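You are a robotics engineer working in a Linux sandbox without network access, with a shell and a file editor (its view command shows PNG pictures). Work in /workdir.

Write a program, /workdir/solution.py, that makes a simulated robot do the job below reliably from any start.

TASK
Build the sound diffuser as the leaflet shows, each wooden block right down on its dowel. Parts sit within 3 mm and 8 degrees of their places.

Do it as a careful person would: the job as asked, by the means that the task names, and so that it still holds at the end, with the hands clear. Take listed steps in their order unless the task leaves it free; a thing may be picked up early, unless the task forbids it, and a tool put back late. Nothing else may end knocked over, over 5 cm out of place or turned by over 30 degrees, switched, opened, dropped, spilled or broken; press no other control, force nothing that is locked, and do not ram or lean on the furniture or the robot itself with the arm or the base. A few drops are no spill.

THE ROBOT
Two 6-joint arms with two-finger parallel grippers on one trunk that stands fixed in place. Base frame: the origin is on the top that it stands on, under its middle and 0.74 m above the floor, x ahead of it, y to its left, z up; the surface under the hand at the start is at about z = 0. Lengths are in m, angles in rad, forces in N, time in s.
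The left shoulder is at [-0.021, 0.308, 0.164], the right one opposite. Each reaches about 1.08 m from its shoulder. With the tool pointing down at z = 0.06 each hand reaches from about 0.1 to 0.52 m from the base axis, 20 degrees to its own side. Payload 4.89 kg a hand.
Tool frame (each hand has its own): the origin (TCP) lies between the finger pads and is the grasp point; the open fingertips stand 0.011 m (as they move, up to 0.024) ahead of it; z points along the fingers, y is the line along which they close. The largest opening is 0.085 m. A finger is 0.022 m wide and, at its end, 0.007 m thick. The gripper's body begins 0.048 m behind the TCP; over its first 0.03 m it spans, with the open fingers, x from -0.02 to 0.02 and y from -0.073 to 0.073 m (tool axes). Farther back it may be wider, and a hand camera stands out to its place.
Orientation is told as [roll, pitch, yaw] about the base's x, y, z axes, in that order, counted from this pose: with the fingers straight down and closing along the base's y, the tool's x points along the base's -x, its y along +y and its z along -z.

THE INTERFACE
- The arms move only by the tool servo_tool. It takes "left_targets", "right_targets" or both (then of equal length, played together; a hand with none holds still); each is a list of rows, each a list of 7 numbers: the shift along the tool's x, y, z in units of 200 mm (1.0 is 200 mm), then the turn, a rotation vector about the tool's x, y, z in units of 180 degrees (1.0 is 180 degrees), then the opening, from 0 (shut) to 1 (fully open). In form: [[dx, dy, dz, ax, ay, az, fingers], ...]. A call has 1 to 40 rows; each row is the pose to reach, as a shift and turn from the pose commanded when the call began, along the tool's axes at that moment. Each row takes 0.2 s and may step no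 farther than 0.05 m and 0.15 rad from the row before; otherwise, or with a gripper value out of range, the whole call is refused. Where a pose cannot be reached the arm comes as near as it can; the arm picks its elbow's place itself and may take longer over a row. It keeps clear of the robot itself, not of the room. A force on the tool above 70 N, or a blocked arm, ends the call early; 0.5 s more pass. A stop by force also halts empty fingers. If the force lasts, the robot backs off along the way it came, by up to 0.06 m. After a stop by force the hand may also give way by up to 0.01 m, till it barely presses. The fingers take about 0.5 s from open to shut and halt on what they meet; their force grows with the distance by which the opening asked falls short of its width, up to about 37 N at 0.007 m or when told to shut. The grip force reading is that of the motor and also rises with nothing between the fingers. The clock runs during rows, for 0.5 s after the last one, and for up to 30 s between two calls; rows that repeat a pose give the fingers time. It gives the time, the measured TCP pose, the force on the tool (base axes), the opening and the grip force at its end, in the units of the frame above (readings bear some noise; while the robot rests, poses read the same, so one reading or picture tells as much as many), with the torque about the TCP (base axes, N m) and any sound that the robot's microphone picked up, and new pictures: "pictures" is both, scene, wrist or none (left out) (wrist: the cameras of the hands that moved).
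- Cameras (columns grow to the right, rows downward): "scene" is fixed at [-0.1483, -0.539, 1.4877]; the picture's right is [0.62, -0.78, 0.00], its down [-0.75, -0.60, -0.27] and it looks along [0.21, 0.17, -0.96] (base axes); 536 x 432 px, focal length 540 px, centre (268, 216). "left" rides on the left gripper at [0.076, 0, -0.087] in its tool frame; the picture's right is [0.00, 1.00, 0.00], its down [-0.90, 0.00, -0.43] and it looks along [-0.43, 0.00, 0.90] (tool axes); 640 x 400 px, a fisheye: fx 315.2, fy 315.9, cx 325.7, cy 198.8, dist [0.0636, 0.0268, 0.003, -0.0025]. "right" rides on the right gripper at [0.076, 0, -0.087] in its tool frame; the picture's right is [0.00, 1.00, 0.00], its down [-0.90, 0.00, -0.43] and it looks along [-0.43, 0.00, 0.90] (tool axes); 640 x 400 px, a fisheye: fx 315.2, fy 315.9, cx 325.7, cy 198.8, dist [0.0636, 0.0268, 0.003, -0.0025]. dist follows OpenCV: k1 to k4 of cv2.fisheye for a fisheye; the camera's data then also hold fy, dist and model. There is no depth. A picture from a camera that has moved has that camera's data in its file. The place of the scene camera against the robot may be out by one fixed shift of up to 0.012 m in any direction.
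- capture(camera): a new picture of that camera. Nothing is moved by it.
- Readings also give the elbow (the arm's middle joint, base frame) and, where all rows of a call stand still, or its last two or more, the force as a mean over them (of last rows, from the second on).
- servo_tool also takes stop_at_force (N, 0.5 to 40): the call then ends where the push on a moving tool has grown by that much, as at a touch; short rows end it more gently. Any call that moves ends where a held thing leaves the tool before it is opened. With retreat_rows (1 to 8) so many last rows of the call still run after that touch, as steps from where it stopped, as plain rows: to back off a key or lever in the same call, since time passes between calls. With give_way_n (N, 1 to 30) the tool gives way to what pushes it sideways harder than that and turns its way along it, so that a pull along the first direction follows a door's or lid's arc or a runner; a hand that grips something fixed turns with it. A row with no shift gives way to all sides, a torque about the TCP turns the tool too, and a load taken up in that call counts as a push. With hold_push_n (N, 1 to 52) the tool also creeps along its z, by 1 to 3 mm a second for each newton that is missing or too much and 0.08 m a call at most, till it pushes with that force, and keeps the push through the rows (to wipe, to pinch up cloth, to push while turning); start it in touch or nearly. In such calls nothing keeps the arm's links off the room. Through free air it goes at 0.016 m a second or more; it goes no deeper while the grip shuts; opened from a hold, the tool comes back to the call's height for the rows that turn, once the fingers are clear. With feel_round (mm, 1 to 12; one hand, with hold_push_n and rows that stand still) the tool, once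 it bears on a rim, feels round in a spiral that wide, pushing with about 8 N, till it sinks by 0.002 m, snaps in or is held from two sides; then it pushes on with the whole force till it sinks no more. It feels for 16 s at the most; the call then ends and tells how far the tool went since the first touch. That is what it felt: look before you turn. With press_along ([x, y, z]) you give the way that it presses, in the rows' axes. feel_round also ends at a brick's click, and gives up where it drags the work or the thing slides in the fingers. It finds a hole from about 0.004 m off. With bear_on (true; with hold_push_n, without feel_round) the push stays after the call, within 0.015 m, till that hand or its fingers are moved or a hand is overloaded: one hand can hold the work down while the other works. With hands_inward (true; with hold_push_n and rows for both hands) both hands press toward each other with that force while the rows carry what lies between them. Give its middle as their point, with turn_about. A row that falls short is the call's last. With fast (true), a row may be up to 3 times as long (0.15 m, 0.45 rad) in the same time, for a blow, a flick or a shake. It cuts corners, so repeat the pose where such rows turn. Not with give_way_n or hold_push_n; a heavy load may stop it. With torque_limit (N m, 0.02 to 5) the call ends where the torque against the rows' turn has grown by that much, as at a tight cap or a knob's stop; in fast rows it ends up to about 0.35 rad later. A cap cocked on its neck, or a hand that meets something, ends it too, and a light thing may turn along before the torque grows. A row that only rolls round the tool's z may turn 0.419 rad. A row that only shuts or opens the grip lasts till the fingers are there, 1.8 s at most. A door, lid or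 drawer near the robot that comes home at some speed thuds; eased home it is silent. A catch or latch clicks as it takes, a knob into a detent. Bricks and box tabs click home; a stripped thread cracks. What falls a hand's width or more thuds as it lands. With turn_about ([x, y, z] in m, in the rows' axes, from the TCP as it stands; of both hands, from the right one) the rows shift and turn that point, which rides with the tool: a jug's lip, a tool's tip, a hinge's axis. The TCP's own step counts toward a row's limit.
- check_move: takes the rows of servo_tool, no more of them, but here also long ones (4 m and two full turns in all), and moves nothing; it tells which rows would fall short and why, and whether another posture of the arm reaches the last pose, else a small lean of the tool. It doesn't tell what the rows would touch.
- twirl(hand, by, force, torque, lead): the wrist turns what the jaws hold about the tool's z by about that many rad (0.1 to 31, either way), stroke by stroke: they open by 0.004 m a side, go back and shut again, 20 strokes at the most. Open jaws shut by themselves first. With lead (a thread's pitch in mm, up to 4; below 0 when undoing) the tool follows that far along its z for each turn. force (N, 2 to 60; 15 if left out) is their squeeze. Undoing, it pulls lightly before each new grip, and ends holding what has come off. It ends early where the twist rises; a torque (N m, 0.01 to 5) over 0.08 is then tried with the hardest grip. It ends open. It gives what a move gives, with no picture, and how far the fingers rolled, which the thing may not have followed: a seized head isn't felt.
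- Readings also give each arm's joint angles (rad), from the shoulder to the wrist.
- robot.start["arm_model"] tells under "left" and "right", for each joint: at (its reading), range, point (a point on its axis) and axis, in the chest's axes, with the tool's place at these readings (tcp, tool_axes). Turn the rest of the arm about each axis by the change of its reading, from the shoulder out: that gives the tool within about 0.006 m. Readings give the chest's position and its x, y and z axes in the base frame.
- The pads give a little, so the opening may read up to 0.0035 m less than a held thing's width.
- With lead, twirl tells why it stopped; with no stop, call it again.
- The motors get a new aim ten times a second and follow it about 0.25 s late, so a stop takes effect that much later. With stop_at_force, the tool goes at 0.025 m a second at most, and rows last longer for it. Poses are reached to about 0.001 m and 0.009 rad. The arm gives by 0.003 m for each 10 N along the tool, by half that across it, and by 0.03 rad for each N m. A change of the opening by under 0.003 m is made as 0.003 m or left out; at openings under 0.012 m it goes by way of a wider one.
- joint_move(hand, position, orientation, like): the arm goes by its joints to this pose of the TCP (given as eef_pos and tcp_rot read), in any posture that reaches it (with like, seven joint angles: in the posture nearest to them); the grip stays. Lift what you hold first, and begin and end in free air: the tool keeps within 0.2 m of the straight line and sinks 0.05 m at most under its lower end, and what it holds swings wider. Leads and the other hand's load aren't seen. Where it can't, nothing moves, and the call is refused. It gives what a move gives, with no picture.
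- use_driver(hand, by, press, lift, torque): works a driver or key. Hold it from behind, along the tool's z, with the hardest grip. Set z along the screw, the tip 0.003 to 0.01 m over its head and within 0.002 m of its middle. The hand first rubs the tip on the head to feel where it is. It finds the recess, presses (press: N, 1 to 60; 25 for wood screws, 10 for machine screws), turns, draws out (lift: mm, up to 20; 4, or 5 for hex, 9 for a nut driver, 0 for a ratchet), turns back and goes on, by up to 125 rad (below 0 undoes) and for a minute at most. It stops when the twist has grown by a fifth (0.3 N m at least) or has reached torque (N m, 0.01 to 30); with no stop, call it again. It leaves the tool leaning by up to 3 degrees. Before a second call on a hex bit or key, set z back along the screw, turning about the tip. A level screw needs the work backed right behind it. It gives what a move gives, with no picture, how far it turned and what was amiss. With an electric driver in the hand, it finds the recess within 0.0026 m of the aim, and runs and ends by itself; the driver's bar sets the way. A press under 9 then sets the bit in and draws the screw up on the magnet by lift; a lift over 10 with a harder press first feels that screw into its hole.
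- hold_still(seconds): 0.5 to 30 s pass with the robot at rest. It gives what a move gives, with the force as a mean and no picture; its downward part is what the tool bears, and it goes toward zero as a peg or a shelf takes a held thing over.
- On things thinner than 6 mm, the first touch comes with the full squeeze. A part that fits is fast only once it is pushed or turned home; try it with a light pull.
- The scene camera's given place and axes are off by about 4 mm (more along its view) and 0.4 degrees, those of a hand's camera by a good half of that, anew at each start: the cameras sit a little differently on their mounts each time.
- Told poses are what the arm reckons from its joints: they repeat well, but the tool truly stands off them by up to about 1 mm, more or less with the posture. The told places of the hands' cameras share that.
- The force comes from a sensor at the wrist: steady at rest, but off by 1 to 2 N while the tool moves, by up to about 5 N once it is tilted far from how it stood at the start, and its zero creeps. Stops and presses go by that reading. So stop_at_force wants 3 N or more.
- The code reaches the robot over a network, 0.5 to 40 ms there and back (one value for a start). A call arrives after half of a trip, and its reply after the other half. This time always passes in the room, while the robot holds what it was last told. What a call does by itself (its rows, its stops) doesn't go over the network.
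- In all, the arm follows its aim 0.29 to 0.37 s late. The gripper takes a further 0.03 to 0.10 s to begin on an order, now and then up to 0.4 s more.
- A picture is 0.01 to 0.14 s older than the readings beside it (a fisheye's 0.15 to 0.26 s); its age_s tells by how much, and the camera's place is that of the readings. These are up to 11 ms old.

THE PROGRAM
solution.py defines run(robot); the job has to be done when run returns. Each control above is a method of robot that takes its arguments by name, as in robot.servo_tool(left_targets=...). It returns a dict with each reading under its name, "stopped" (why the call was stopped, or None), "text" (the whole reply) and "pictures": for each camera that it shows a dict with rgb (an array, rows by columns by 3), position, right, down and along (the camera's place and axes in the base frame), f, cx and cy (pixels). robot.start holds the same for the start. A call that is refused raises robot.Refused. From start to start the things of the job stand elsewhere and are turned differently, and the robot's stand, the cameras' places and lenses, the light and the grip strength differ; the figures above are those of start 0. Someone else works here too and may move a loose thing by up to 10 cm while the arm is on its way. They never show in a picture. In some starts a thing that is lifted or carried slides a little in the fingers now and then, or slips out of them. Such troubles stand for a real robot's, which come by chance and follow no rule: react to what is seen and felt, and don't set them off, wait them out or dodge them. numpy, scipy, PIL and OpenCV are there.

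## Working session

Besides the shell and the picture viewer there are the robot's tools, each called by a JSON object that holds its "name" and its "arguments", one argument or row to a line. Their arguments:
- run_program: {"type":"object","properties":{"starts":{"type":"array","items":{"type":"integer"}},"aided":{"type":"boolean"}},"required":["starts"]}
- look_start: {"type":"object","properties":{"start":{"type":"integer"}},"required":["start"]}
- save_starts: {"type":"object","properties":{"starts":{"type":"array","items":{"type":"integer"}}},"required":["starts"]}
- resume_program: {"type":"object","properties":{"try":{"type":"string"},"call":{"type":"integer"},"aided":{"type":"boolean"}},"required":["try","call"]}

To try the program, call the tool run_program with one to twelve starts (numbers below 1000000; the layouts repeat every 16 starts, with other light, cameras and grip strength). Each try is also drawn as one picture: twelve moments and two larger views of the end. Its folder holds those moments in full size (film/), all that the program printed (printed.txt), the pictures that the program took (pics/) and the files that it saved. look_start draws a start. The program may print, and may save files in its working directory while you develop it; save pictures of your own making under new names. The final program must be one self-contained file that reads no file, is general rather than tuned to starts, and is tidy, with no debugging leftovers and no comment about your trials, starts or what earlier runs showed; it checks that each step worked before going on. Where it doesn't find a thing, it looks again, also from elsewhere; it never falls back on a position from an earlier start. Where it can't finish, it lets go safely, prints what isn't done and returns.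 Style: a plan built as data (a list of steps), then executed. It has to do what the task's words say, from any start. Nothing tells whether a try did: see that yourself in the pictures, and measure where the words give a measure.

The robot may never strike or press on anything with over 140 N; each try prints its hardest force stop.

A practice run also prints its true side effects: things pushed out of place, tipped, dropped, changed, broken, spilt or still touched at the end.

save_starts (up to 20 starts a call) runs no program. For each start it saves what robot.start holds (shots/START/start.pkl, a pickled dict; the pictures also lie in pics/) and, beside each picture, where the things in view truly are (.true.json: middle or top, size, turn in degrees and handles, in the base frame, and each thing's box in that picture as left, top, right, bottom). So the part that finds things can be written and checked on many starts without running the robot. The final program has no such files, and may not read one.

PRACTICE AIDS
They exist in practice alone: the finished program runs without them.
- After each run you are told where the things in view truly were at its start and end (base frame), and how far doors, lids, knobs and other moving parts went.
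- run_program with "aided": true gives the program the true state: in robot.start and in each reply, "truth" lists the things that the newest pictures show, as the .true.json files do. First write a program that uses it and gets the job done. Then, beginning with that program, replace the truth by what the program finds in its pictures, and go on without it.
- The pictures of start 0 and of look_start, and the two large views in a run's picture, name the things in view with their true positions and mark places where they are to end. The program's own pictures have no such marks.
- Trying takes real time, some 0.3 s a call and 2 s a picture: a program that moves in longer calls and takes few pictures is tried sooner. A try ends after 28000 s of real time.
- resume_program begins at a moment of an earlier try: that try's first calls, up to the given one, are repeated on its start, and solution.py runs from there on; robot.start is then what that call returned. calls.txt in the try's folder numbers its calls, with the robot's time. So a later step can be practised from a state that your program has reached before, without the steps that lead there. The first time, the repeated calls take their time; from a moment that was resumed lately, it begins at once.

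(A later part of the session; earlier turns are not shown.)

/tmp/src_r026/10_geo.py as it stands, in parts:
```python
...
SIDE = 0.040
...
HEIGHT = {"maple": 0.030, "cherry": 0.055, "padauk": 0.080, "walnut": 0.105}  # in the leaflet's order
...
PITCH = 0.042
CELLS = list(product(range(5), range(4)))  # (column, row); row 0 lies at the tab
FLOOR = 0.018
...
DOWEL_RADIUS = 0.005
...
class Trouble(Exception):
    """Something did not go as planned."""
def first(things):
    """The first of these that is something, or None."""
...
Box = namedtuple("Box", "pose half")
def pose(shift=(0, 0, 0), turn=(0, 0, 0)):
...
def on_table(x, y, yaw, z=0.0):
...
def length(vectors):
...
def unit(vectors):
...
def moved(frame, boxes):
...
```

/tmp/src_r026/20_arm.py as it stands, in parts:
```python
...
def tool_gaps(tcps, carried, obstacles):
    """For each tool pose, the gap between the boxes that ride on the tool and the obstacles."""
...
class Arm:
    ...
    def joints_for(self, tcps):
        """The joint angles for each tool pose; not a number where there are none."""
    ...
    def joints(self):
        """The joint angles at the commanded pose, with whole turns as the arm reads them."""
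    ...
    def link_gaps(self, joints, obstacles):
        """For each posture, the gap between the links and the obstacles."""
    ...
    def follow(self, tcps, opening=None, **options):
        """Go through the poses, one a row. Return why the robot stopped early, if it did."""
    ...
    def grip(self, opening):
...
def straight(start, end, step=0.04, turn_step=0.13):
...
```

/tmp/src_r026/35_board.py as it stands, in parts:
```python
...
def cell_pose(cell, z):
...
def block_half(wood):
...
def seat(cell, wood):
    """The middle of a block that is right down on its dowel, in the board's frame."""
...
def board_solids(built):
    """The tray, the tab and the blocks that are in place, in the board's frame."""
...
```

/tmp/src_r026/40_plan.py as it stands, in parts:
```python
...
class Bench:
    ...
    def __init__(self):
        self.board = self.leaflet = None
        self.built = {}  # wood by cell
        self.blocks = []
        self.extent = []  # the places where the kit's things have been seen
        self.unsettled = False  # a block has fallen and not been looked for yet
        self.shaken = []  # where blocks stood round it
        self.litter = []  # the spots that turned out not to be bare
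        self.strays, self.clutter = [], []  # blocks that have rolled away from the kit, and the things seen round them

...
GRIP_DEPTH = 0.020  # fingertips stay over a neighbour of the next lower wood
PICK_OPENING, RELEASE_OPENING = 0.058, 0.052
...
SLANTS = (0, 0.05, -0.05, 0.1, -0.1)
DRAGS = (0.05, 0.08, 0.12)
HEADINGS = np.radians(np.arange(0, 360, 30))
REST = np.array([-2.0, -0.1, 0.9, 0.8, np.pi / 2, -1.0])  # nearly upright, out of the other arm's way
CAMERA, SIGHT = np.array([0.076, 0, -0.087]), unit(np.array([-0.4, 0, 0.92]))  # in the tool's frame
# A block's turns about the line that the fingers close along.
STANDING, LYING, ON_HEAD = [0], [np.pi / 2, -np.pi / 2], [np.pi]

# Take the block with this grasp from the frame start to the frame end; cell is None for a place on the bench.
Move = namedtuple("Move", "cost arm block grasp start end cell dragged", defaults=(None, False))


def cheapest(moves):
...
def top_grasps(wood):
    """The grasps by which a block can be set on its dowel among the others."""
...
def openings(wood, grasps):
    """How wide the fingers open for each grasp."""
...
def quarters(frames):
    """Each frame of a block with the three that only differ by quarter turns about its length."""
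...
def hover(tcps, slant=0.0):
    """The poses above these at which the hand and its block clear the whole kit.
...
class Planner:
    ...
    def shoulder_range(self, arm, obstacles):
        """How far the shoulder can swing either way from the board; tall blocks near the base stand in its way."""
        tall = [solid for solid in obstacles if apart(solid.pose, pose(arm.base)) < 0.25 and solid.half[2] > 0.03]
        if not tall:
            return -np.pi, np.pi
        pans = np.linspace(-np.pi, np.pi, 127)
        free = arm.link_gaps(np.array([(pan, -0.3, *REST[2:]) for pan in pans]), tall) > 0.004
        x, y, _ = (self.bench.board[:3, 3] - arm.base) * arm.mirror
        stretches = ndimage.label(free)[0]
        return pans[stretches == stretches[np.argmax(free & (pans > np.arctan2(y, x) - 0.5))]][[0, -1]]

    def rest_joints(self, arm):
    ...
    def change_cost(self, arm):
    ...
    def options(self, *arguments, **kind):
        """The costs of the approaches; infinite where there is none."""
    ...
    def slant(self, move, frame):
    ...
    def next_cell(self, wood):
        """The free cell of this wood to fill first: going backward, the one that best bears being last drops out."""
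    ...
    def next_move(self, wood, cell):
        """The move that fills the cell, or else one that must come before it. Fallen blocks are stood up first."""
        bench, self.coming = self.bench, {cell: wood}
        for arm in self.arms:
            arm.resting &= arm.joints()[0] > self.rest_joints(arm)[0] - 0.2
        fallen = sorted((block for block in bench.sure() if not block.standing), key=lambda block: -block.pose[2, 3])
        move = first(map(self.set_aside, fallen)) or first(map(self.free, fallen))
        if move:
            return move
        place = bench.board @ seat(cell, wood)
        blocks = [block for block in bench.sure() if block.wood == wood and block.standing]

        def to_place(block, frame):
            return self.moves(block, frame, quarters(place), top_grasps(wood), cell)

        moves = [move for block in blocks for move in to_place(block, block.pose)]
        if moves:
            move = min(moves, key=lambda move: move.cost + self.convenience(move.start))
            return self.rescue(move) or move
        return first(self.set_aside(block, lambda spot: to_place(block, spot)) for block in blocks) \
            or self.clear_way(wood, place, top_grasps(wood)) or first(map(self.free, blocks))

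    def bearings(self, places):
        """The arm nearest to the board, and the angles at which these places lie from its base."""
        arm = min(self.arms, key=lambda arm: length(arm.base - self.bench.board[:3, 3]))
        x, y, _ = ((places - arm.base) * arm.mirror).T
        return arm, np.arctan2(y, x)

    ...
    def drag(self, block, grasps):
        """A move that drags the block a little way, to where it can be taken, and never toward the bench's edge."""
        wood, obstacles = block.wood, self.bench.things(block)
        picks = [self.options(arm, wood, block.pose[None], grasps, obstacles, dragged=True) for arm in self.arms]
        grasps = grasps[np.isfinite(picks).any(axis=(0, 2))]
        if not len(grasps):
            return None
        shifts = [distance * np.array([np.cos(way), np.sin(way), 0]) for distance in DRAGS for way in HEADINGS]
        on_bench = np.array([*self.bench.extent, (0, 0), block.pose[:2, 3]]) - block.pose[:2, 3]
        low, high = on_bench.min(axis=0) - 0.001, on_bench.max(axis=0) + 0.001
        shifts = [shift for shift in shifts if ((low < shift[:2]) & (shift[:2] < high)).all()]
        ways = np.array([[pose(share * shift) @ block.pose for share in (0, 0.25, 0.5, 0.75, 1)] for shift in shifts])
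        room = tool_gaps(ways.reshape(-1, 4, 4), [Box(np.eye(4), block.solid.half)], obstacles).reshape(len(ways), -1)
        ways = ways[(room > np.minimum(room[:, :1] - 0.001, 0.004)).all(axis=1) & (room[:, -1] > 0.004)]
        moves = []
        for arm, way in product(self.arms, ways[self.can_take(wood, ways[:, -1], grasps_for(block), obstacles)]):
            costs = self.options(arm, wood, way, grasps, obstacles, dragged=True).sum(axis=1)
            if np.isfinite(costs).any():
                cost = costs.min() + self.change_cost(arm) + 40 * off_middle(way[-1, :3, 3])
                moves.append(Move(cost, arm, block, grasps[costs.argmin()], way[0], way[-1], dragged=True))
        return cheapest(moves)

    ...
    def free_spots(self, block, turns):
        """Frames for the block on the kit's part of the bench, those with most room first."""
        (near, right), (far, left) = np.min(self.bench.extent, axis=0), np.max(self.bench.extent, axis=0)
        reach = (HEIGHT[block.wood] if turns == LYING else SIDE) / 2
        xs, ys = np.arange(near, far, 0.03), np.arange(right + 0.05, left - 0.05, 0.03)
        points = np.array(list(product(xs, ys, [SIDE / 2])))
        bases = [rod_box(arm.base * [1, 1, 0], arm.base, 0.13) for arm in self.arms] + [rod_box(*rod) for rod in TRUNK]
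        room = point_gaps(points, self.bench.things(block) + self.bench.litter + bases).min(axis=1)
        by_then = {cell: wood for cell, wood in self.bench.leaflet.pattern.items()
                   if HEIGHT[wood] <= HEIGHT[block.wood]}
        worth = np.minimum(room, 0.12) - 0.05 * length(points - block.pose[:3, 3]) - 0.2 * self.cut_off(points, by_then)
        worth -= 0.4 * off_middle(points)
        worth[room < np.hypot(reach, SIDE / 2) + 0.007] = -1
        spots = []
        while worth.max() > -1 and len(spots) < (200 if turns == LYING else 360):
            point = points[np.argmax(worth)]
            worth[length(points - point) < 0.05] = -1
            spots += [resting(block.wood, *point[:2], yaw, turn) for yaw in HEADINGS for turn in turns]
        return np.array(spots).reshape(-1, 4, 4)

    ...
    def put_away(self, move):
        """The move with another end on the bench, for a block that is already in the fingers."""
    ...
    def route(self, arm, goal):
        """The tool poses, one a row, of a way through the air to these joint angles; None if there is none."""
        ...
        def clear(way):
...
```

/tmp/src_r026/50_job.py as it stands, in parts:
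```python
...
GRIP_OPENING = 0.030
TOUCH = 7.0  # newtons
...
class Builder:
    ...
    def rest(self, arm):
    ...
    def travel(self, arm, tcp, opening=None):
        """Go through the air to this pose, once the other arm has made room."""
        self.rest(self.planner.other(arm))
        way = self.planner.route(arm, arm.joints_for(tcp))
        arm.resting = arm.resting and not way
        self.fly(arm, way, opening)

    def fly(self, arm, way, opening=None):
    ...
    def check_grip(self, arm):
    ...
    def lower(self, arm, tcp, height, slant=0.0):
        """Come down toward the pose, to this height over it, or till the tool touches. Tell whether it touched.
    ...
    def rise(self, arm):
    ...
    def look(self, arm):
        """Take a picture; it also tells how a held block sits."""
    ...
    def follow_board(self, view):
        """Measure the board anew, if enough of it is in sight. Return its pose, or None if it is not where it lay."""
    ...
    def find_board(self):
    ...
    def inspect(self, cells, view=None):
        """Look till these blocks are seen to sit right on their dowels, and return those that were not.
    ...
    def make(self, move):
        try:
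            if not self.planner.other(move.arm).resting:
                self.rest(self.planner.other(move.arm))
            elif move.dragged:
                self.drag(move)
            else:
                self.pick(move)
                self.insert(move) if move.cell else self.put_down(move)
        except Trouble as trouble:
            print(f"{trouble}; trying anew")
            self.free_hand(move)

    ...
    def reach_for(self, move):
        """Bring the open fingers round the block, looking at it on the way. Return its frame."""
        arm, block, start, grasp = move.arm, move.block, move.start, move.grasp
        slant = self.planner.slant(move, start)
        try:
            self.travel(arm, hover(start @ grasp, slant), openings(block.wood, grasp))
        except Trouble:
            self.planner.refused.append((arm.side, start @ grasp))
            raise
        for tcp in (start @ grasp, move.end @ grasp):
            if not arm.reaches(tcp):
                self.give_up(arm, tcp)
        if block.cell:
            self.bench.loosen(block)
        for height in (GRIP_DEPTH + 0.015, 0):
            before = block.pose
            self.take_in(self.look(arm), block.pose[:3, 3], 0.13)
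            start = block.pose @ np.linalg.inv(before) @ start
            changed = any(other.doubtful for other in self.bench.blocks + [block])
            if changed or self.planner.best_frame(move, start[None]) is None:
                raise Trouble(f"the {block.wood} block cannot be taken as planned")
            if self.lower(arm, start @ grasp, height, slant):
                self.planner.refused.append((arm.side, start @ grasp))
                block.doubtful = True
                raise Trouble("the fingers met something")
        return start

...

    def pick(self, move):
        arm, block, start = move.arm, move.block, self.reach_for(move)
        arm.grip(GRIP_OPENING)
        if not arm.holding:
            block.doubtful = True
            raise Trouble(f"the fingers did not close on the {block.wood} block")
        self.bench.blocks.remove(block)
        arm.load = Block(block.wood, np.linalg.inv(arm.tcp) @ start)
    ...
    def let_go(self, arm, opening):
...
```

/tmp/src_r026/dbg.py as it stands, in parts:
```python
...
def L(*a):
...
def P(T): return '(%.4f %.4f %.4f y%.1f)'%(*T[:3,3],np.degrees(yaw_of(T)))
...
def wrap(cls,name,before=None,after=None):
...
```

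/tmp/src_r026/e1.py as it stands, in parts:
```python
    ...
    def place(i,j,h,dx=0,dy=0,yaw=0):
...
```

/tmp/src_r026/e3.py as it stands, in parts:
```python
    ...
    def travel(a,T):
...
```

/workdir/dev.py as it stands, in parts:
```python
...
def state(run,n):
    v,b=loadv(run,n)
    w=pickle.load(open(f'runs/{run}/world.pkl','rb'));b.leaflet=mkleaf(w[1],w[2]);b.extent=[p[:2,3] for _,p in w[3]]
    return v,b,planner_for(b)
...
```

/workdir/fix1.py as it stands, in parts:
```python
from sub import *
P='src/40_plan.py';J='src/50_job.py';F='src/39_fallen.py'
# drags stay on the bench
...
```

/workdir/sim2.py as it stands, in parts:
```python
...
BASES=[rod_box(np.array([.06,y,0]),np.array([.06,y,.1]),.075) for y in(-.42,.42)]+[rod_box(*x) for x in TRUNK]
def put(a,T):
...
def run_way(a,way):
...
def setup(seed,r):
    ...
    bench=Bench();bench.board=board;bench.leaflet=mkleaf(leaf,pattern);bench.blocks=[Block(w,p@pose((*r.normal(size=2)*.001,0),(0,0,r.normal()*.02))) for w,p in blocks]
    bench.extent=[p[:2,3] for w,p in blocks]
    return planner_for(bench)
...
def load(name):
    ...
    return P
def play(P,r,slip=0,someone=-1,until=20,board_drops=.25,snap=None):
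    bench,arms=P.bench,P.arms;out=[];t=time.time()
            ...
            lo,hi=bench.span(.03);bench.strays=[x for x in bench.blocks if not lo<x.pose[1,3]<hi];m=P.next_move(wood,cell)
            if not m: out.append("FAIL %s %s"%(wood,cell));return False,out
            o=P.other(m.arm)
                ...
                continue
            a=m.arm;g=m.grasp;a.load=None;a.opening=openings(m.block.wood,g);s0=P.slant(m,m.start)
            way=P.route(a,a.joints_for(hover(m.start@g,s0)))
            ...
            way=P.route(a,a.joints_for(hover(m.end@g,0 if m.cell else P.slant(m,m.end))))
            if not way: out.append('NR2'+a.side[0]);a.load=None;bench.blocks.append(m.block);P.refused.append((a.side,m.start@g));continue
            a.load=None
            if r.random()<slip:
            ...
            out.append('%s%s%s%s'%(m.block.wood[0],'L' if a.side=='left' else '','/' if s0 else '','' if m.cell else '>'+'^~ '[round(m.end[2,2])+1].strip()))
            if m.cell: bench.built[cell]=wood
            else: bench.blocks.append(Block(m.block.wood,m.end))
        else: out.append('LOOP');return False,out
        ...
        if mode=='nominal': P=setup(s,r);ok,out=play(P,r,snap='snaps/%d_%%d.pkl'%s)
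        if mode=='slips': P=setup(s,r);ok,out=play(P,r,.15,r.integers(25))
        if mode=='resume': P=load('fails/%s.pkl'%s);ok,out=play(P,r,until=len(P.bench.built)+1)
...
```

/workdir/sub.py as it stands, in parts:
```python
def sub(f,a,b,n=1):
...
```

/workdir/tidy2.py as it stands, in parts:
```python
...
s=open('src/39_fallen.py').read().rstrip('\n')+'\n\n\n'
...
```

View /workdir/v/a.png

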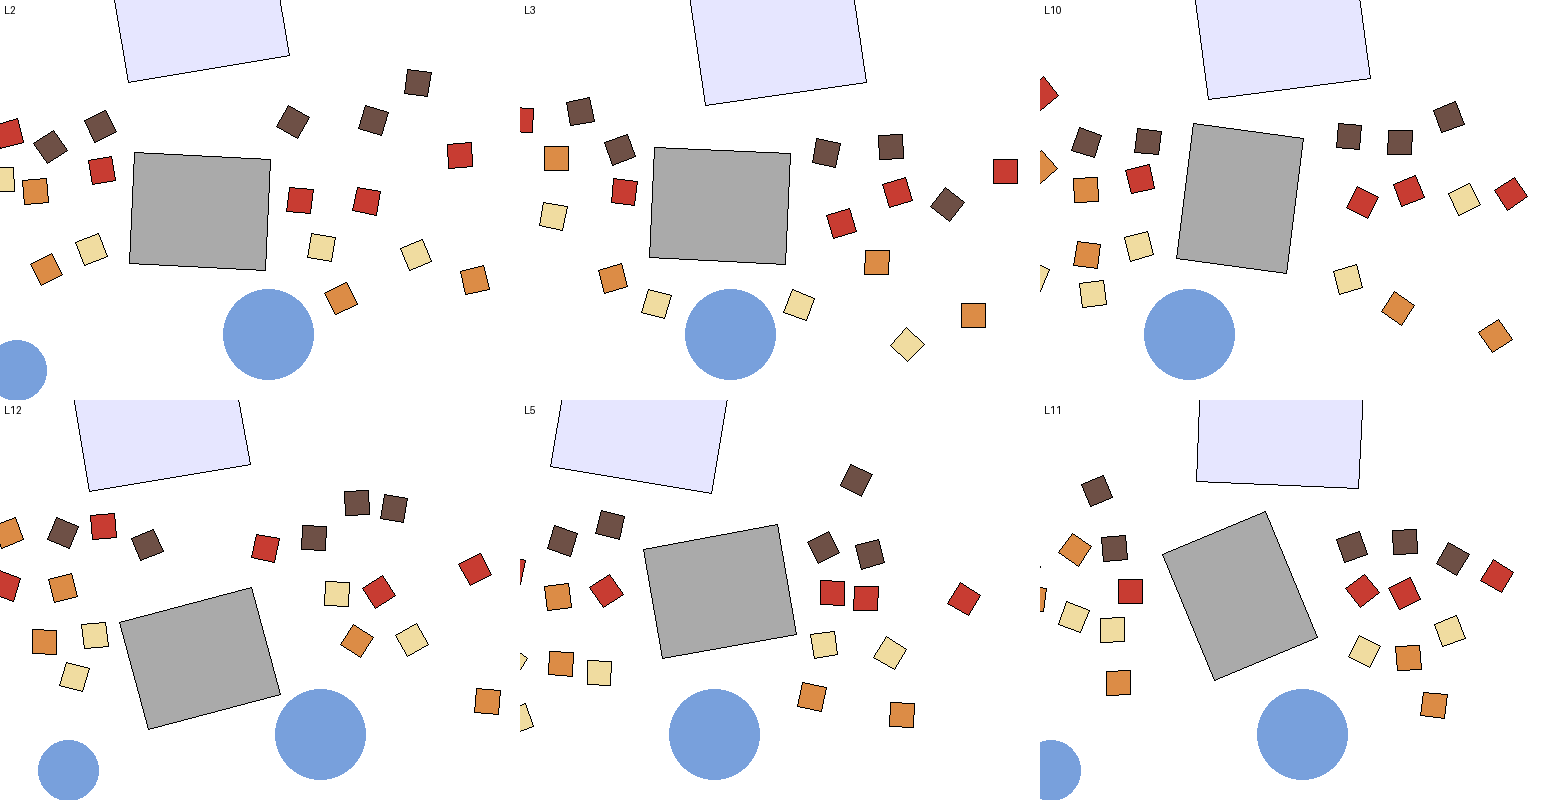

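```bash
cd /workdir
ls runs | grep 023; cat src/dbg.py | head -80; cat src/10_geo.py | sed -n 1,120p; cat src/35_board.py | sed -n 1,70p
```

```text
023_start10
023_start11
023_start12
023_start13
023_start14
023_start15
023_start2
023_start3
023_start4
023_start5
023_start6
023_start7


# ---- debugging layer (not part of the final program)
import pickle, time, traceback, copy
np.set_printoptions(precision=4,suppress=True,linewidth=200)
LOG=open('log.txt','w');VIEWS=[];B=[None]
def L(*a):
    b=B[0];t=max(x.reply.get('clock',0) for x in b.arms) if b else 0
    print('%6.1f'%t,*a,file=LOG,flush=True)
def P(T): return '(%.4f %.4f %.4f y%.1f)'%(*T[:3,3],np.degrees(yaw_of(T)))
def D(a,b):
    s,t=difference(a,b);return '[%.1f %.1f %.1f mm %.0f %.0f %.0f mrad]'%(*(s*1e3),*(t*1e3))
def wrap(cls,name,before=None,after=None):
    f=getattr(cls,name) if cls else globals()[name]
    def g(*a,**k):
        if before: before(*a,**k)
        try: r=f(*a,**k)
        except Trouble as e: L('  !',name,e);raise
        if after: after(r,*a,**k)
        return r
    setattr(cls,name,g) if cls else globals().__setitem__(name,g)
wrap(Builder,'__init__',after=lambda r,s,robot:B.__setitem__(0,s))
def _look(v,s,arm):
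    n=len(VIEWS);VIEWS.append(1);v.n=n
    pic=dict(arm.reply['pictures'][arm.side]);pic['rgb']=cv2.imencode('.png',np.ascontiguousarray(pic['rgb']))[1]
    b=s.bench
    pickle.dump(dict(pic=pic,mount=arm.mount,blinds=[tuple(x) for x in v.blinds[:len(v.blinds)-bool(arm.load)]],tcp=arm.tcp,side=arm.side,width=arm.width,board=b.board,built=dict(b.built),leaflet=b.leaflet and tuple(b.leaflet.solids[1]),
        blocks=[dict(vars(x)) for x in b.blocks],load=arm.load and dict(vars(arm.load)),truth=arm.reply.get('truth')),open('v%03d.pkl'%n,'wb'))
    L('  view',n,arm.side,P(arm.tcp),'cpu %.0f'%time.process_time())
wrap(Builder,'look',after=_look)
def _note(r,s,reply):
    if B[0] and (reply.get('stopped') and 'changed by as much' not in reply['stopped'] or 'sound' in reply.get('text','') or 'out of reach' in reply.get('text','')): L('   stop',P(s.tcp),reply[s.side+'_contact_force'],s.width,(reply.get('stopped') or '')[:130],[l for l in reply['text'].split('\n') if 'sound' in l or 'out of reach' in l])
wrap(Arm,'note',after=_note)
for n in 'pick drag lift_hands find_board read_leaflet withdraw travel rise put_down free_hand insert'.split(): wrap(Builder,n)
wrap(Builder,'find_board',after=lambda r,s:L('board',P(s.bench.board)))
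wrap(Builder,'calibrate',after=lambda r,s,a:L('cal',a.side,D(np.eye(4),a.mount),P(s.bench.board)))
wrap(None,'calibrate',after=lambda r,v,f,g:L('   miss %.2f'%r[2],['%.2f'%x.support for x in f]))
wrap(Builder,'read_leaflet',after=lambda r,s:L('leaflet',P(s.bench.leaflet.solids[1].pose),' '.join(''.join(s.bench.leaflet.pattern[c,r][0] for c in range(5)) for r in range(4))))
def S(b): return '%s%s%s (%.3f %.3f %.3f z%.2f) m%.2f/d%.2f/p%.1f'%(b.wood[0],'' if b.standing else '~','?'*int(b.doubtful),*b.pose[:3,3],b.pose[2,2],b.merit,b.distance,b.proof)
wrap(Builder,'take_in',after=lambda r,s,v,c,rad,**k:(rad>.2 or any(b.doubtful for b in s.bench.blocks) or sum(abs(s.bench.lacking(w)) for w in HEIGHT)>sum(bool(a.load) for a in s.arms)) and L('   lacking',[s.bench.lacking(w) for w in HEIGHT],'missing',[S(b) for b in s.bench.blocks if b.doubtful]))
wrap(None,'find_standing',after=lambda r,*a,**k:r and L('   new',[S(b) for b in r]))
wrap(None,'find_fallen',after=lambda r,v,w,k:L('   fallen',w,[S(b) for b in r],'cpu %.0f'%time.process_time()))
wrap(Builder,'find_hole',after=lambda r,s,b:L('   hole',S(b)))
wrap(Builder,'look_round',after=lambda r,s,b:L('   CLUTTER',S(b),len(s.bench.clutter)))
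wrap(Bench,'lose',before=lambda s,w,p:L('LOST',w,P(p)))
wrap(Planner,'next_move',after=lambda r,s,w,c:L('  planned',w,c,r and '%.2f'%r.cost,'cpu %.0f'%time.process_time()))
wrap(Builder,'reach_for',before=lambda s,m:L('PICK',m.arm.side,m.block.wood,S(m.block),'lean %.2f'%np.arccos(min(-(m.start@m.grasp)[2,2],1)),'->',m.cell,P(m.end),'z%.0f'%m.end[2,2],'DRAG'*m.dragged,'UNBUILD'*bool(m.block.cell),'slant',s.planner.slant(m,m.start)))
wrap(None,'fit_block',after=lambda r,v,w,f,*a:any(x.load for x in B[0].arms) and not INSP and L('    fit_block',D(f,r.pose),'%.2f'%r.support,len(r.points)))
wrap(None,'fit_board',after=lambda r,v,f,*a:L('    fit_board',D(f,r.pose),'%.2f'%r.support,len(r.points)))
wrap(Builder,'lower',after=lambda r,s,a,t,h,*o,**k:(setattr(a,'target',t),(h<=0 or r) and L('   lower',r,'h %.4f'%h,'dz %.1f'%(1e3*(a.tcp[2,3]-t[2,3])),D(t,a.tcp),a.reply[a.side+'_contact_force'])))
wrap(Arm,'feel_round',after=lambda r,a:L('   FEEL',a.load.wood,'dz %.1f'%(1e3*(a.tcp[2,3]-a.target[2,3])),D(a.target,a.tcp),a.reply['text'].split('clock')[0][:200].replace('\n',' ')))
def _fl(s,a,v):
    v.before=a.load.pose
wrap(Builder,'follow_load',before=_fl,after=lambda r,s,a,v:length(difference(v.before,a.load.pose)[0])>.003 and L('   SLID',D(v.before,a.load.pose)))
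INSP=[]
wrap(Builder,'inspect',after=lambda r,s,c,*a:L('   seat',list(c) if len(c)<3 else len(c),'waiting',r))
wrap(None,'seen_on_dowel',before=lambda *a:INSP.append(1),after=lambda r,v,w,p,o:(INSP.clear(),r is not None and r is not p and L('   ASKEW',w,P(p),D(p,r))))
wrap(Arm,'reaches',after=lambda r,s,t:r or L('   not reached',P(t),s.robot.check_move(**{s.side+'_targets':s.rows([t],s.opening)})['text'][:400]))
def _world(r,s,*a):
    b=s.bench
    if not a: pickle.dump((b.board,tuple(b.leaflet.solids[1]),b.leaflet.pattern,[(x.wood,x.pose) for x in b.sure()]),open('world.pkl','wb'))
wrap(Builder,'find_blocks',after=_world)
_co=carry_out
def carry_out(plan):
    def tb(f):
        def g(*a):
            try: f(*a)
            except Trouble: raise
            except Exception: L(traceback.format_exc());raise
        return g
    return _co([(s[0],tb(s[1]),*s[2:]) for s in plan])
_run=run
def run(robot):
    try: _run(robot)
    except Exception: L(traceback.format_exc());print(traceback.format_exc()[-600:])
    L('END cpu %.0f'%time.process_time())
"""Build the sound diffuser: twenty wooden blocks, each on its dowel, as the leaflet shows.

The hands' cameras find the board, read the leaflet's view from above and find the blocks.
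The plan is a list of steps, wood by wood in the leaflet's order; each step is seen to have
worked before the next begins. Poses are 4 x 4 matrices in the base frame.
"""
from collections import namedtuple
from dataclasses import dataclass
from itertools import product

import cv2
import numpy as np
from scipy import ndimage
from scipy.optimize import least_squares
from scipy.spatial.transform import Rotation

# ------------------------------------------------------------------ the kit

SIDE = 0.040
EASING = 0.0013  # the radius of a block's edges
HEIGHT = {"maple": 0.030, "cherry": 0.055, "padauk": 0.080, "walnut": 0.105}  # in the leaflet's order

# The board's frame: under the middle of the dowels, with the tab toward -y.
PITCH = 0.042
CELLS = list(product(range(5), range(4)))  # (column, row); row 0 lies at the tab
FLOOR = 0.018
DOWEL_TOP = 0.032
CHAMFER = (0.0014, 0.0017)  # wide, high
DOWEL_RADIUS = 0.005
RIM = np.array([0.1135, 0.0925, 0.025])  # half length, half width, top
TAB = np.array([0.08, 0.1085, 0.02])  # half length, outer edge, top

# The leaflet's frame: on the bench under its view from above, x to the reader's right.
PAGE = ((-0.337, 0.0, -0.004), (0.084, 0.30, 0.0))
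STAND = ((-0.262, 0.0, -0.15), (0.009, 0.30, 0.0))  # behind the page
PAGE_LEAN = 0.525
PRINT_HEIGHT = 0.072  # of the printed board's middle, along the page
PRINT_SCALE = 0.514


class Trouble(Exception):
    """Something did not go as planned."""


def first(things):
    """The first of these that is something, or None."""
    return next(filter(None, things), None)


# ------------------------------------------------------------------ geometry

UP = np.array([0.0, 0.0, 1.0])
CORNERS = np.array([[1, 1, 1], [-1, 1, 1], [-1, -1, 1], [1, -1, 1]])
FINGERS_DOWN = np.diag([-1.0, 1.0, -1.0, 1.0])
Box = namedtuple("Box", "pose half")


def pose(shift=(0, 0, 0), turn=(0, 0, 0)):
    result = np.eye(4)
    result[:3, :3] = Rotation.from_rotvec(turn).as_matrix()
    result[:3, 3] = shift
    return result


def on_table(x, y, yaw, z=0.0):
    return pose((x, y, z), (0, 0, yaw))


def raised(frame, by):
    return pose((0, 0, by)) @ frame


def tool_pose(position, yaw, tilt=0.0):
    """Fingers down, then leant by tilt toward the camera's side."""
    return pose(position, (0, 0, yaw)) @ FINGERS_DOWN @ pose(turn=(0, tilt, 0))


def into(frame, points):
    """Points of the base frame, in that frame."""
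    return (points - frame[:3, 3]) @ frame[:3, :3]


def out_of(frame, points):
    """Points of that frame, in the base frame."""
    return points @ frame[:3, :3].T + frame[:3, 3]


def difference(start, end):
    """The shift and the turn from one pose to another, in the first one's axes."""
    step = np.linalg.inv(start) @ end
    return step[:3, 3], Rotation.from_matrix(step[:3, :3]).as_rotvec()


def yaw_of(frame):
    return np.arctan2(frame[1, 0], frame[0, 0])


def length(vectors):
    return np.linalg.norm(vectors, axis=-1)


def unit(vectors):
    return vectors / np.maximum(length(vectors), 1e-9)[..., None]


def apart(a, b):
    """The level distance between two poses."""
    return length(a[:2, 3] - b[:2, 3])


def box(frame, low, high):
    low, high = np.array(low), np.array(high)
    return Box(frame @ pose((low + high) / 2), abs(high - low) / 2)


def rod_box(start, end, radius):
    """The box round a rod with rounded ends."""
    along = unit(end - start)
    across = unit(np.cross(along, np.eye(3)[np.argmin(abs(along))]))
    frame = pose((start + end) / 2)
# ------------------------------------------------------------------ the board


def cell_pose(cell, z):
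    return pose(((cell[0] - 2) * PITCH, (cell[1] - 1.5) * PITCH, z))


def block_half(wood):
    return np.array([SIDE, SIDE, HEIGHT[wood]]) / 2


def seat(cell, wood):
    """The middle of a block that is right down on its dowel, in the board's frame."""
    return cell_pose(cell, FLOOR + HEIGHT[wood] / 2)


def board_solids(built):
    """The tray, the tab and the blocks that are in place, in the board's frame."""
    return [box(np.eye(4), RIM * [-1, -1, 0], RIM),
            box(np.eye(4), (-TAB[0], -TAB[1], 0), (TAB[0], -RIM[1], TAB[2]))] \
        + [Box(seat(cell, wood), block_half(wood)) for cell, wood in built.items()]


def dowel_outline(top, eye):
    """The edge of a dowel's bright end: the chamfer's foot where the chamfer faces the eye, else its brow."""
    angles = np.linspace(0, 2 * np.pi, 30, endpoint=False).reshape(6, 5)
    outward = np.stack([np.cos(angles), np.sin(angles), 0 * angles], axis=-1)
    faces = (CHAMFER[1] * outward[:, 2:3] + CHAMFER[0] * UP) @ (eye - top) > 0
    return top + DOWEL_RADIUS * outward - np.where(faces[..., None], CHAMFER[1] * UP, CHAMFER[0] * outward)


def board_outline(built, eye):
    """The rim's outer edge, the free dowels' tops and the upper edges of the blocks in place."""
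    edges = [ring_pieces(RIM * CORNERS, 0.02)]
    for cell in CELLS:
        if cell in built:
            pieces = block_outline(Box(seat(cell, built[cell]), block_half(built[cell])), eye)
            edges.append(pieces[pieces[:, 0, 2] > FLOOR + HEIGHT[built[cell]] - 0.02])
        else:
            edges.append(dowel_outline(cell_pose(cell, DOWEL_TOP)[:3, 3], eye))
    return np.concatenate(edges)


def fit_board(view, board, built, others, reach, play=0.0):
    edges = board_outline(built, into(board, view.eye))
    return fit_outline(view, board, edges, board_solids(built), others, reach, play)


def tab_poses(view, half_length):
    """Where a teal tab of this size may lie: x along it, either way round."""
    points = level_grid(view.eye, 0.6, TAB[2], 0.002)
    tints = view.tints(points)
    for limit in (-0.55, -0.42, -0.32):
        labels, _ = ndimage.label(view.frames(points) & (tints[..., 0] < limit) & (tints[..., 1] > -0.65))
        for number in np.nonzero(np.bincount(labels.ravel())[1:] > 40)[0] + 1:
            centre, size, degrees = cv2.minAreaRect(points[labels == number][:, :2].astype(np.float32))
            if abs(half_length - max(size) / 2) < 0.01 and min(size) < 0.04:
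                yaw = np.radians(degrees + 90 * (size[1] > size[0]))
                yield from (on_table(*centre, yaw), on_table(*centre, yaw + np.pi))


def find_board(view, built):
    """The board's pose, if the picture shows it."""
    guesses = [tab @ pose((0, (RIM[1] + TAB[1]) / 2, 0)) for tab in tab_poses(view, TAB[0])]
    fits = [fit_board(view, guess, built, [], (0.01, 0.008, 0, 0, 0, 0.06)) for guess in guesses]
    fits = [fit for fit in fits if fit.support > 0.7 and len(fit.points) > 60]
    return max(fits, key=lambda fit: fit.support).pose if fits else None


def calibrate(views, fits, guess):
```

```bash
cd /workdir; cat > t61.py <<'E'
import glob,pickle,numpy as np
for d in sorted(glob.glob('runs/02[0-5]*')+glob.glob('runs/01[3-9]*')):
    fs=sorted(glob.glob(d+'/v*.pkl'))
    if len(fs)<30: continue
    B=[]
    for f in fs[14::6]:
        try: e=pickle.load(open(f,'rb'))
        except Exception as x: break
        if e['board'] is not None: B.append((f[-7:-4],e['board'][:2,3],len(e['built'])))
    j=[(b[0],b[2],(b[1]-a[1]).round(3)) for a,b in zip(B,B[1:]) if np.linalg.norm(b[1]-a[1])>.008]
    if j: print(d,j)
E
python3 t61.py
```

```text
runs/023_start14 [('116', 8, array([-0.057, -0.041]))]
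```

```bash
cd /workdir; grep -n "view 11[0-6]" runs/023_start14/log.txt | head -3; n=$(grep -n "view 109" runs/023_start14/log.txt | cut -d: -f1); sed -n "$((n-6)),$((n+50))p" runs/023_start14/log.txt | cut -c1-200; cat runs/023_start14/printed.txt
```

```text
353:1144.4   view 110 right (0.3253 -0.0775 0.2144 y120.1) cpu 216
355:1147.9   view 111 right (0.2929 -0.0459 0.3407 y120.2) cpu 217
363:1154.2   view 112 right (0.2469 -0.0654 0.2238 y-150.1) cpu 218
1111.7   view 106 right (0.1095 0.1729 0.0657 y179.6) cpu 210
1114.6    lower True h -0.0120 dz 0.5 [-0.5 0.5 -0.3 mm -3 1 -2 mrad] [0.6, -0.5, 2.0]
1118.1   view 107 right (0.1099 0.1723 0.1885 y179.5) cpu 211
1118.1   planned cherry (4, 0) 0.03 cpu 214
1118.1 PICK right cherry c (0.117 0.174 0.028 z1.00) m0.00/d0.24/p1.2 lean 0.00 -> (4, 0) (0.2260 -0.1178 0.0455 y-93.8) z1   slant 0.0
1123.9   view 108 right (0.1176 0.1743 0.2011 y179.9) cpu 214
1130.4   view 109 right (0.1174 0.1737 0.0928 y-179.6) cpu 214
1133.1    lower False h 0.0000 dz -0.8 [0.2 -0.2 0.8 mm 4 3 -2 mrad] [-0.6, -0.2, 1.2]
1138.2 FORCED travel
1139.4   ! travel the cherry block slipped from the fingers
1139.4   ! insert the cherry block slipped from the fingers
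1139.4 LOST cherry (0.2078 0.0250 0.2323 y133.5)
1144.4   view 110 right (0.3253 -0.0775 0.2144 y120.1) cpu 216
1144.4     fit_board [-2.8 -3.5 -0.2 mm 0 -1 -6 mrad] 0.12 21
1147.9   view 111 right (0.2929 -0.0459 0.3407 y120.2) cpu 217
1147.9     fit_board [3.4 -1.9 0.0 mm 0 0 2 mrad] 0.13 20
1147.9     fit_board [0.6 0.5 0.0 mm 0 0 -5 mrad] 0.79 164
1147.9     fit_board [3.8 -1.8 0.0 mm 0 0 4 mrad] 0.15 23
1147.9     fit_board [-0.3 0.4 0.0 mm 0 0 -4 mrad] 0.78 163
1147.9     fit_board [3.8 -1.4 0.0 mm 0 0 3 mrad] 0.14 22
1147.9     fit_board [-0.4 -0.0 0.0 mm 0 0 -4 mrad] 0.78 163
1147.9 board (0.2380 -0.0802 0.0000 y-86.1)
1154.2   view 112 right (0.2469 -0.0654 0.2238 y-150.1) cpu 218
1154.2     fit_board [0.0 0.2 0.1 mm 2 2 3 mrad] 0.72 143
1154.2    ASKEW cherry (0.2592 -0.0787 0.0455 y-85.9) [0.3 -0.2 0.5 mm 0 0 -377 mrad]
1160.1   view 113 right (0.2373 -0.1163 0.2186 y-60.2) cpu 219
1160.1     fit_board [-0.0 -0.1 0.5 mm 3 3 -1 mrad] 0.72 138
1160.1    ASKEW cherry (0.2591 -0.0787 0.0455 y-86.0) [0.5 -0.6 1.6 mm 0 0 -378 mrad]
1165.4   view 114 right (0.1188 -0.0847 0.2141 y-0.1) cpu 220
1165.4     fit_board [-1.0 -0.8 0.2 mm 4 -0 1 mrad] 0.77 144
1165.4    seat 8 waiting {(2, 0)}
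1169.5   view 115 right (0.2200 0.0043 0.2520 y-29.7) cpu 221
1169.5    new ['p (0.292 0.148 0.040 z1.00) m0.85/d0.36/p0.0']
1169.5    lacking [0, 1, 0, 0] missing ['c? (0.208 0.025 0.028 z1.00) m0.00/d1.00/p0.0']
1169.5    fallen ['cherry'] [] cpu 225
1183.1   view 116 right (0.1795 0.0457 0.2530 y179.9) cpu 226
1183.1    new ['c (0.175 0.101 0.027 z1.00) m0.88/d0.34/p0.0']
1183.1    lacking [0, 0, 0, 0] missing []
1183.1    fallen [] [] cpu 228
1183.1    hole c~ (0.259 -0.078 0.047 z1.00) m0.00/d0.32/p1.2
1183.1   planned cherry (2, 2) 0.07 cpu 234
1183.1 PICK right cherry c~ (0.259 -0.078 0.047 z1.00) m0.00/d0.32/p1.2 lean 0.00 -> None (0.0862 0.2035 0.0275 y0.0) z1   slant 0.0
1194.0   view 117 right (0.2591 -0.0783 0.2198 y162.3) cpu 235
1200.8   view 118 right (0.2573 -0.0792 0.1127 y162.8) cpu 235
1203.6    lower False h 0.0000 dz 0.4 [-0.3 0.3 -0.4 mm 0 2 -4 mrad] [-0.3, 0.6, 0.9]
1210.2     fit_block [0.7 0.4 -0.9 mm 0 6 2 mrad] 0.97 34
1210.2   view 119 right (0.0862 0.2038 0.1998 y-180.0) cpu 236
1217.1     fit_block [-0.4 0.3 -0.1 mm -0 6 5 mrad] 1.00 35
1217.1   view 120 right (0.0862 0.2032 0.0797 y-180.0) cpu 236
1220.1    lower True h -0.0120 dz 0.5 [-0.6 0.1 -0.5 mm 4 1 -3 mrad] [-0.3, 0.2, 1.4]
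1223.6   view 121 right (0.0855 0.2032 0.2023 y180.0) cpu 236
1223.6   planned cherry (2, 2) 0.12 cpu 240
1223.6 PICK right cherry c (0.087 0.204 0.028 z1.00) m0.00/d0.27/p1.2 lean 0.00 -> (2, 2) (0.2582 -0.0777 0.0455 y4.1) z1   slant 0.0
1229.6   view 122 right (0.0872 0.2038 0.2004 y-179.5) cpu 241
1236.1   view 123 right (0.0862 0.2033 0.0934 y-179.5) cpu 241
1238.7    lower False h 0.0000 dz -0.7 [-0.2 -0.3 0.7 mm -2 -2 -6 mrad] [-0.4, 0.6, 0.7]
1245.3     fit_block [0.1 -0.5 0.2 mm -0 4 -6 mrad] 0.91 32
the maple block cannot be taken as planned; trying anew
the padauk block slipped from the fingers; trying anew
the padauk block cannot be taken as planned; trying anew
the padauk block slipped from the fingers; trying anew
the maple block slipped from the fingers; trying anew
the cherry block slipped from the fingers; trying anew
the cherry block slipped from the fingers; trying anew
a cherry block sits askew and is set anew
the padauk block slipped from the fingers; trying anew
the padauk block slipped from the fingers; trying anew
The diffuser is built.
```

```bash
cd /workdir; cat sub.py; cat > fix2.py <<'E'
from sub import *
p='src/40_plan.py'
sub(p,'''DRAGS = (0.05, 0.08, 0.12)
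HEADINGS = np.radians(np.arange(0, 360, 30))
''','''DRAGS = (0.05, 0.08, 0.12)
CRAMPED = 0.158  # over a dowel nearer to its own base a hand has hardly any room
MOST_DRAW = 0.03  # so far may the board be drawn from its place
HEADINGS = np.radians(np.arange(0, 360, 30))
COMPASS = np.stack([np.cos(HEADINGS), np.sin(HEADINGS), 0 * HEADINGS], axis=-1)
''')
sub(p,'''# Take the block with this grasp from the frame start to the frame end; cell is None for a place on the bench.
''','''# Take the block with this grasp from the frame start to the frame end; cell is None for a place on the bench.
# A move without a block is one of the board itself.
''')
sub(p,'''        """How far the shoulder can swing either way from the board; tall blocks near the base stand in its way."""''',
'''        """How far the shoulder can swing either way, on the board's side of the tall blocks that stand in its way."""''')
sub(p,'''        stretches = ndimage.label(free)[0]
        return pans[stretches == stretches[np.argmax(free & (pans > np.arctan2(y, x) - 0.5))]][[0, -1]]
''','''        stretches, within = ndimage.label(free)[0], max(arm.angles[0], np.arctan2(y, x) - 0.5)
        return pans[stretches == stretches[np.argmin(np.where(free, abs(pans - within), np.inf))]][[0, -1]]
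''')
sub(p,'''        move = first(map(self.set_aside, fallen)) or first(map(self.free, fallen))
''','''        move = first(map(self.set_aside, fallen)) or first(map(self.free, fallen)) or self.draw_board()
''')
sub(p,'''    def bearings(self, places):
''','''    def base_distances(self, points):
        return np.min([length((points - arm.base)[..., :2]) for arm in self.arms], axis=0)

    def board_shift(self):
        """The shift that takes a cramped board farthest from the arm's base, or None if there is no need or no room."""
        bench = self.bench
        dowels = np.array([bench.board @ cell_pose(cell, 0) for cell in CELLS])[:, :3, 3]
        shifts = np.concatenate([[(0, 0, 0)], *(share * MOST_DRAW * COMPASS for share in (0.5, 0.75, 1))])
        boards = np.array([pose(shift) @ bench.board for shift in shifts])
        distances = self.base_distances(dowels + shifts[:, None]).min(axis=1)
        gaps = tool_gaps(boards, board_solids({}), bench.leaflet.solids + [block.solid for block in bench.blocks])
        astray = length(boards[:, :2, 3] - bench.extent[0])
        allowed = (gaps >= min(gaps[0], 0.015)) & (astray <= max(astray[0], MOST_DRAW + 0.005))
        n = np.argmax(distances * allowed)
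        return shifts[n] if distances[0] < min(CRAMPED, distances[n] - 0.008) else None

    def draw_board(self):
        """A move that draws a cramped board clear: by two inner dowels while it is bare, else by a block in place."""
        bench, shift = self.bench, self.board_shift()
        if shift is None:
            return None
        handles = [(wood, cell, quarters(seat(cell, wood))) for cell, wood in bench.built.items()] \\
            or [("maple", None, quarters(cell_pose((column, 1.5), FLOOR + 0.007))[::2]) for column in (1, 2, 3)]
        moves = []
        for arm, (wood, cell, frames) in product(self.arms, handles):
            boards, grasps, costs = (bench.board, pose(shift) @ bench.board), top_grasps(wood), self.change_cost(arm)
            for board in boards:
                others = [Box(board @ seat(*other), block_half(other[1]))
                          for other in bench.built.items() if other[0] != cell]
                others += bench.leaflet.solids + [block.solid for block in bench.blocks]
                costs += self.options(arm, wood, board @ frames, grasps, others, True, True)
            twist = abs(np.cross(bench.board[:3, :3] @ frames[0, :3, 3], unit(shift))[2])
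            grasp, frame = np.unravel_index(costs.argmin(), costs.shape)
            moves.append(Move(costs.min() + 30 * twist * bool(cell), arm, None, frames[frame] @ grasps[grasp], *boards))
        return cheapest(move for move in moves if np.isfinite(move.cost))

    def bearings(self, places):
''')
sub(p,'''        shifts = [distance * np.array([np.cos(way), np.sin(way), 0]) for distance in DRAGS for way in HEADINGS]
''','')
sub(p,'''        shifts = [shift for shift in shifts if ((low < shift[:2]) & (shift[:2] < high)).all()]
''','''        shifts = [far * way for far in DRAGS for way in COMPASS if ((low < far * way[:2]) & (far * way[:2] < high)).all()]
''')
sub(p,'''        worth[room < np.hypot(reach, SIDE / 2) + 0.007] = -1
''','''        worth[room < np.hypot(reach, SIDE / 2) + 0.007] = -1
        worth[self.base_distances(points) < 0.135 + height] = -1  # the shoulder sweeps there
''')
sub(p,'''        reach = (HEIGHT[block.wood] if turns == LYING else SIDE) / 2
''','''        width, height = (HEIGHT[block.wood], SIDE) if turns == LYING else (SIDE, HEIGHT[block.wood])
''')
sub(p,'''np.hypot(reach, SIDE / 2) + 0.007''','''np.hypot(width, SIDE) / 2 + 0.007''')
p='src/50_job.py'
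sub(p,'''        """Go through the air to this pose, once the other arm has made room."""
        self.rest(self.planner.other(arm))
        way = self.planner.route(arm, arm.joints_for(tcp))
        arm.resting = arm.resting and not way
        self.fly(arm, way, opening)
''','''        """Go through the air to this pose, once the other arm has made room. A pose that fails is not chosen again."""
        self.rest(self.planner.other(arm))
        way = self.planner.route(arm, arm.joints_for(tcp))
        arm.resting = arm.resting and not way
        try:
            self.fly(arm, way, opening)
        except Trouble:
            self.check_grip(arm)
            self.planner.refused.append((arm.side, tcp))
            raise
''')
sub(p,'''        try:
            self.travel(arm, hover(start @ grasp, slant), openings(block.wood, grasp))
        except Trouble:
            self.planner.refused.append((arm.side, start @ grasp))
            raise
''','''        self.travel(arm, hover(start @ grasp, slant), openings(block.wood, grasp))
''')
sub(p,'''            elif move.dragged:
''','''            elif not move.block:
                self.draw_board(move)
            elif move.dragged:
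''')
sub(p,'''    def pick(self, move):
''','''    def draw_board(self, move):
        """Pinch the board and slide it along the bench, then see where it lies."""
        arm, bench = move.arm, self.bench
        opening = RELEASE_OPENING + (0 if bench.built else PITCH + 2 * DOWEL_RADIUS - SIDE)
        self.travel(arm, hover(move.start @ move.grasp), opening)
        for height in (GRIP_DEPTH + 0.015, 0):
            board = self.follow_board(self.look(arm))
            if board is None or self.lower(arm, board @ move.grasp, height):
                self.planner.refused.append((arm.side, move.start @ move.grasp))
                self.rise(arm)
                self.find_board()
                raise Trouble("the board cannot be taken as planned")
        arm.grip(GRIP_OPENING)
        start = arm.aim
        arm.follow(straight(start, move.end @ np.linalg.inv(move.start) @ start, 0.003), stop_at_force=2 * TOUCH)
        bench.board, arm.perch = on_table(*(arm.aim - start)[:2, 3], 0) @ bench.board, hover(arm.aim)
        self.let_go(arm, opening)
        self.inspect(bench.built, self.look(arm))

    def pick(self, move):
''')
E
python3 fix2.py; ./build.sh; python3 unused.py
```

```text
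def sub(f,a,b,n=1):
    s=open(f).read();assert s.count(a)==n,(f,a,s.count(a));open(f,'w').write(s.replace(a,b))
def between(f,a,b,new):
    s=open(f).read();assert s.count(a)==1,(a,s.count(a));i=s.index(a);j=s.index(b,i);open(f,'w').write(s[:i]+new+s[j:])
once: ['numpy', 'run']
attrs never read set()
120 1
125 0
130 0
135 0
140 0
```

```bash
cd /workdir; cat > fix3.py <<'E'
from sub import *
sub('src/40_plan.py','''        shifts = [far * way for far in DRAGS for way in COMPASS if ((low < far * way[:2]) & (far * way[:2] < high)).all()]
''','''        shifts = np.concatenate([distance * COMPASS for distance in DRAGS])
        shifts = shifts[((low < shifts[:, :2]) & (shifts[:, :2] < high)).all(axis=1)]
''')
sub('src/40_plan.py','''# the places where the kit's things have been seen''','''# the places where the kit's things have been seen, the board's first''')
p='sim2.py'
sub(p,"bench.extent=[p[:2,3] for w,p in blocks]","bench.extent=[board[:2,3]]+[p[:2,3] for w,p in blocks]")
sub('dev.py',"b.extent=[p[:2,3] for _,p in w[3]]","b.extent=[w[0][:2,3]]+[p[:2,3] for _,p in w[3]]")
sub(p,"board_drops=.25,snap=None):","board_drops=.25,snap=None,noise=0,board_moved=-1):")
sub(p,"            a=m.arm;g=m.grasp;","""            if m.block is None:
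                a=m.arm;a.load=None;a.opening=.064;T=hover(m.start@m.grasp);way=P.route(a,a.joints_for(T))
                if not way: out.append('NRB');P.refused.append((a.side,T));continue
                a.resting=False;run_way(a,way);put(a,hover(m.end@m.grasp));bench.board=m.end
                out.append('BOARD%s(%.0f %.0f r%.3f)'%(a.side[0],*(m.end-m.start)[:2,3]*1e3,min(P.base_distances((m.end@cell_pose(c,0))[:3,3]) for c in CELLS)));continue
            a=m.arm;g=m.grasp;""")
sub(p,"""            if not m: out.append("FAIL""","""            if not m and P.refused: P.refused.clear();m=P.next_move(wood,P.next_cell(wood))
            if m and m.cell: cell=m.cell
            if not m: out.append("FAIL""")
sub(p,"""            if not way: out.append('NR2'+a.side[0]);a.load=None;bench.blocks.append(m.block);P.refused.append((a.side,m.start@g));continue
""","""            if not way: out.append('NR2'+a.side[0]);P.refused.append((a.side,hover(m.end@g,0 if m.cell else P.slant(m,m.end))))
            elif noise and r.random()<.02: run_way(a,way);way=None;out.append('BACK')
            for k in range(4*(not way)):
                m=P.put_away(m) or m._replace(end=m.start,cell=None);T=hover(m.end@g,P.slant(m,m.end));way=P.route(a,a.joints_for(T))
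                if way: break
                P.refused.append((a.side,T));out.append('NR3')
            if not way: out.append('STUCK');return False,out
""")
sub(p,"""            if m.cell: bench.built[cell]=wood
""","""            if noise:
                bench.board=bench.board@pose((*r.normal(size=2)*.0007,0),(0,0,r.normal()*.004));m=m._replace(end=pose((*r.normal(size=2)*.001,0))@m.end)
            if m.cell and len(bench.built)==board_moved:
                for k in range(99):
                    t=r.uniform(0,6.28);B=pose(r.uniform(.04,.1)*np.array([np.cos(t),np.sin(t),0]))@bench.board@pose(turn=(0,0,r.normal()*.15))
                    if tool_gaps(B[None],board_solids({}),bench.leaflet.solids+[x.solid for x in bench.blocks]+BASES)[0]>.005 and min(x.link_gaps(x.joints()[None],moved(B,board_solids(bench.built)))[0] for x in arms)>0:
                        bench.board=B;out.append('SHOVED(r%.3f)'%min(P.base_distances((B@cell_pose(c,0))[:3,3]) for c in CELLS));break
            if m.cell: bench.built[cell]=wood
""")
sub(p,"play(P,r,.15,r.integers(25))","play(P,r,.07,r.integers(25),noise=1)\n        if mode=='shove': P=setup(s,r);ok,out=play(P,r,noise=1,board_moved=r.integers(18))")
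sub('src/dbg.py',"wrap(Builder,'look_round'","wrap(Builder,'draw_board',before=lambda s,m:L('DRAW',m.arm.side,P(m.start),P(m.end),P(m.grasp)),after=lambda r,s,m:L('DRAWN',P(s.bench.board)))\nwrap(Arm,'grip',after=lambda r,a,o:o<.035 and not a.holding and L('   width',a.width))\nwrap(Builder,'look_round'")
E
python3 fix3.py; ./build.sh; python3 unused.py | head -3; (time ./par.sh nominal 0 16) 2>&1 | tail -3; cat out_nominal | cut -c1-200
```

```text
once: ['numpy', 'run']
attrs never read set()
120 0
real	8m6.768s
user	15m43.071s
sys	0m2.909s
0 L0 ok  m m m m m c c c c c p p p p p w w w w w t 44
1 L1 ok  m m m m c/> m> mL c c c c cL pL p p p p w w w w w t 75
2 L2 ok  BOARDl(30 0 r0.170) m m m p> m p/> p> m c c/ c c c p p p p p w w w w w t 64
3 L3 ok  BOARDr(30 0 r0.180) m m m m/ DRAGm5 m c c c c c p p p p w> w> w> p w w w w w t 53
4 L4 ok  m m m m mL c c c c c p p p/ p p w w w w w t 49
5 L5 ok  m m m m m c c/ c c c p p p w> p w> w> p w w w w w t 50
6 L6 ok  m m m mL m c c c c c/ p p p p p w w w w w t 60
7 L7 ok  m m m m m c c c/ c c p p p p p w w w w w t 52
8 L8 ok  m m m m m c c c c c p p p p w> w> w> p w w w w w t 50
9 L9 ok  m/ m mL mL m> m c c c c c p p p p p w w w w w t 55
10 L10 ok  BOARDr(19 -11 r0.172) m m m c> m m c c c c c p p p p w> w> w> p w w w w w t 59
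11 L11 ok  m m m m c> p> m c c c c c p p p p w> w> w> p w w w w w t 66
12 L12 ok  BOARDl(19 11 r0.156) m m m BOARDr(0 15 r0.167) m p> m c c/ c c c p p p p w> w> w> p w w w w w t 81
13 L13 ok  m m m m m c c c c c p p p p w> w> w> p w w w w w t 56
14 L14 ok  m m m mL pL> mL cL cL cL cL c p p p p p w w w w w t 79
15 L15 ok  m m m m m c c c c c p p p p w> w> w> p w w w w w t 63
```

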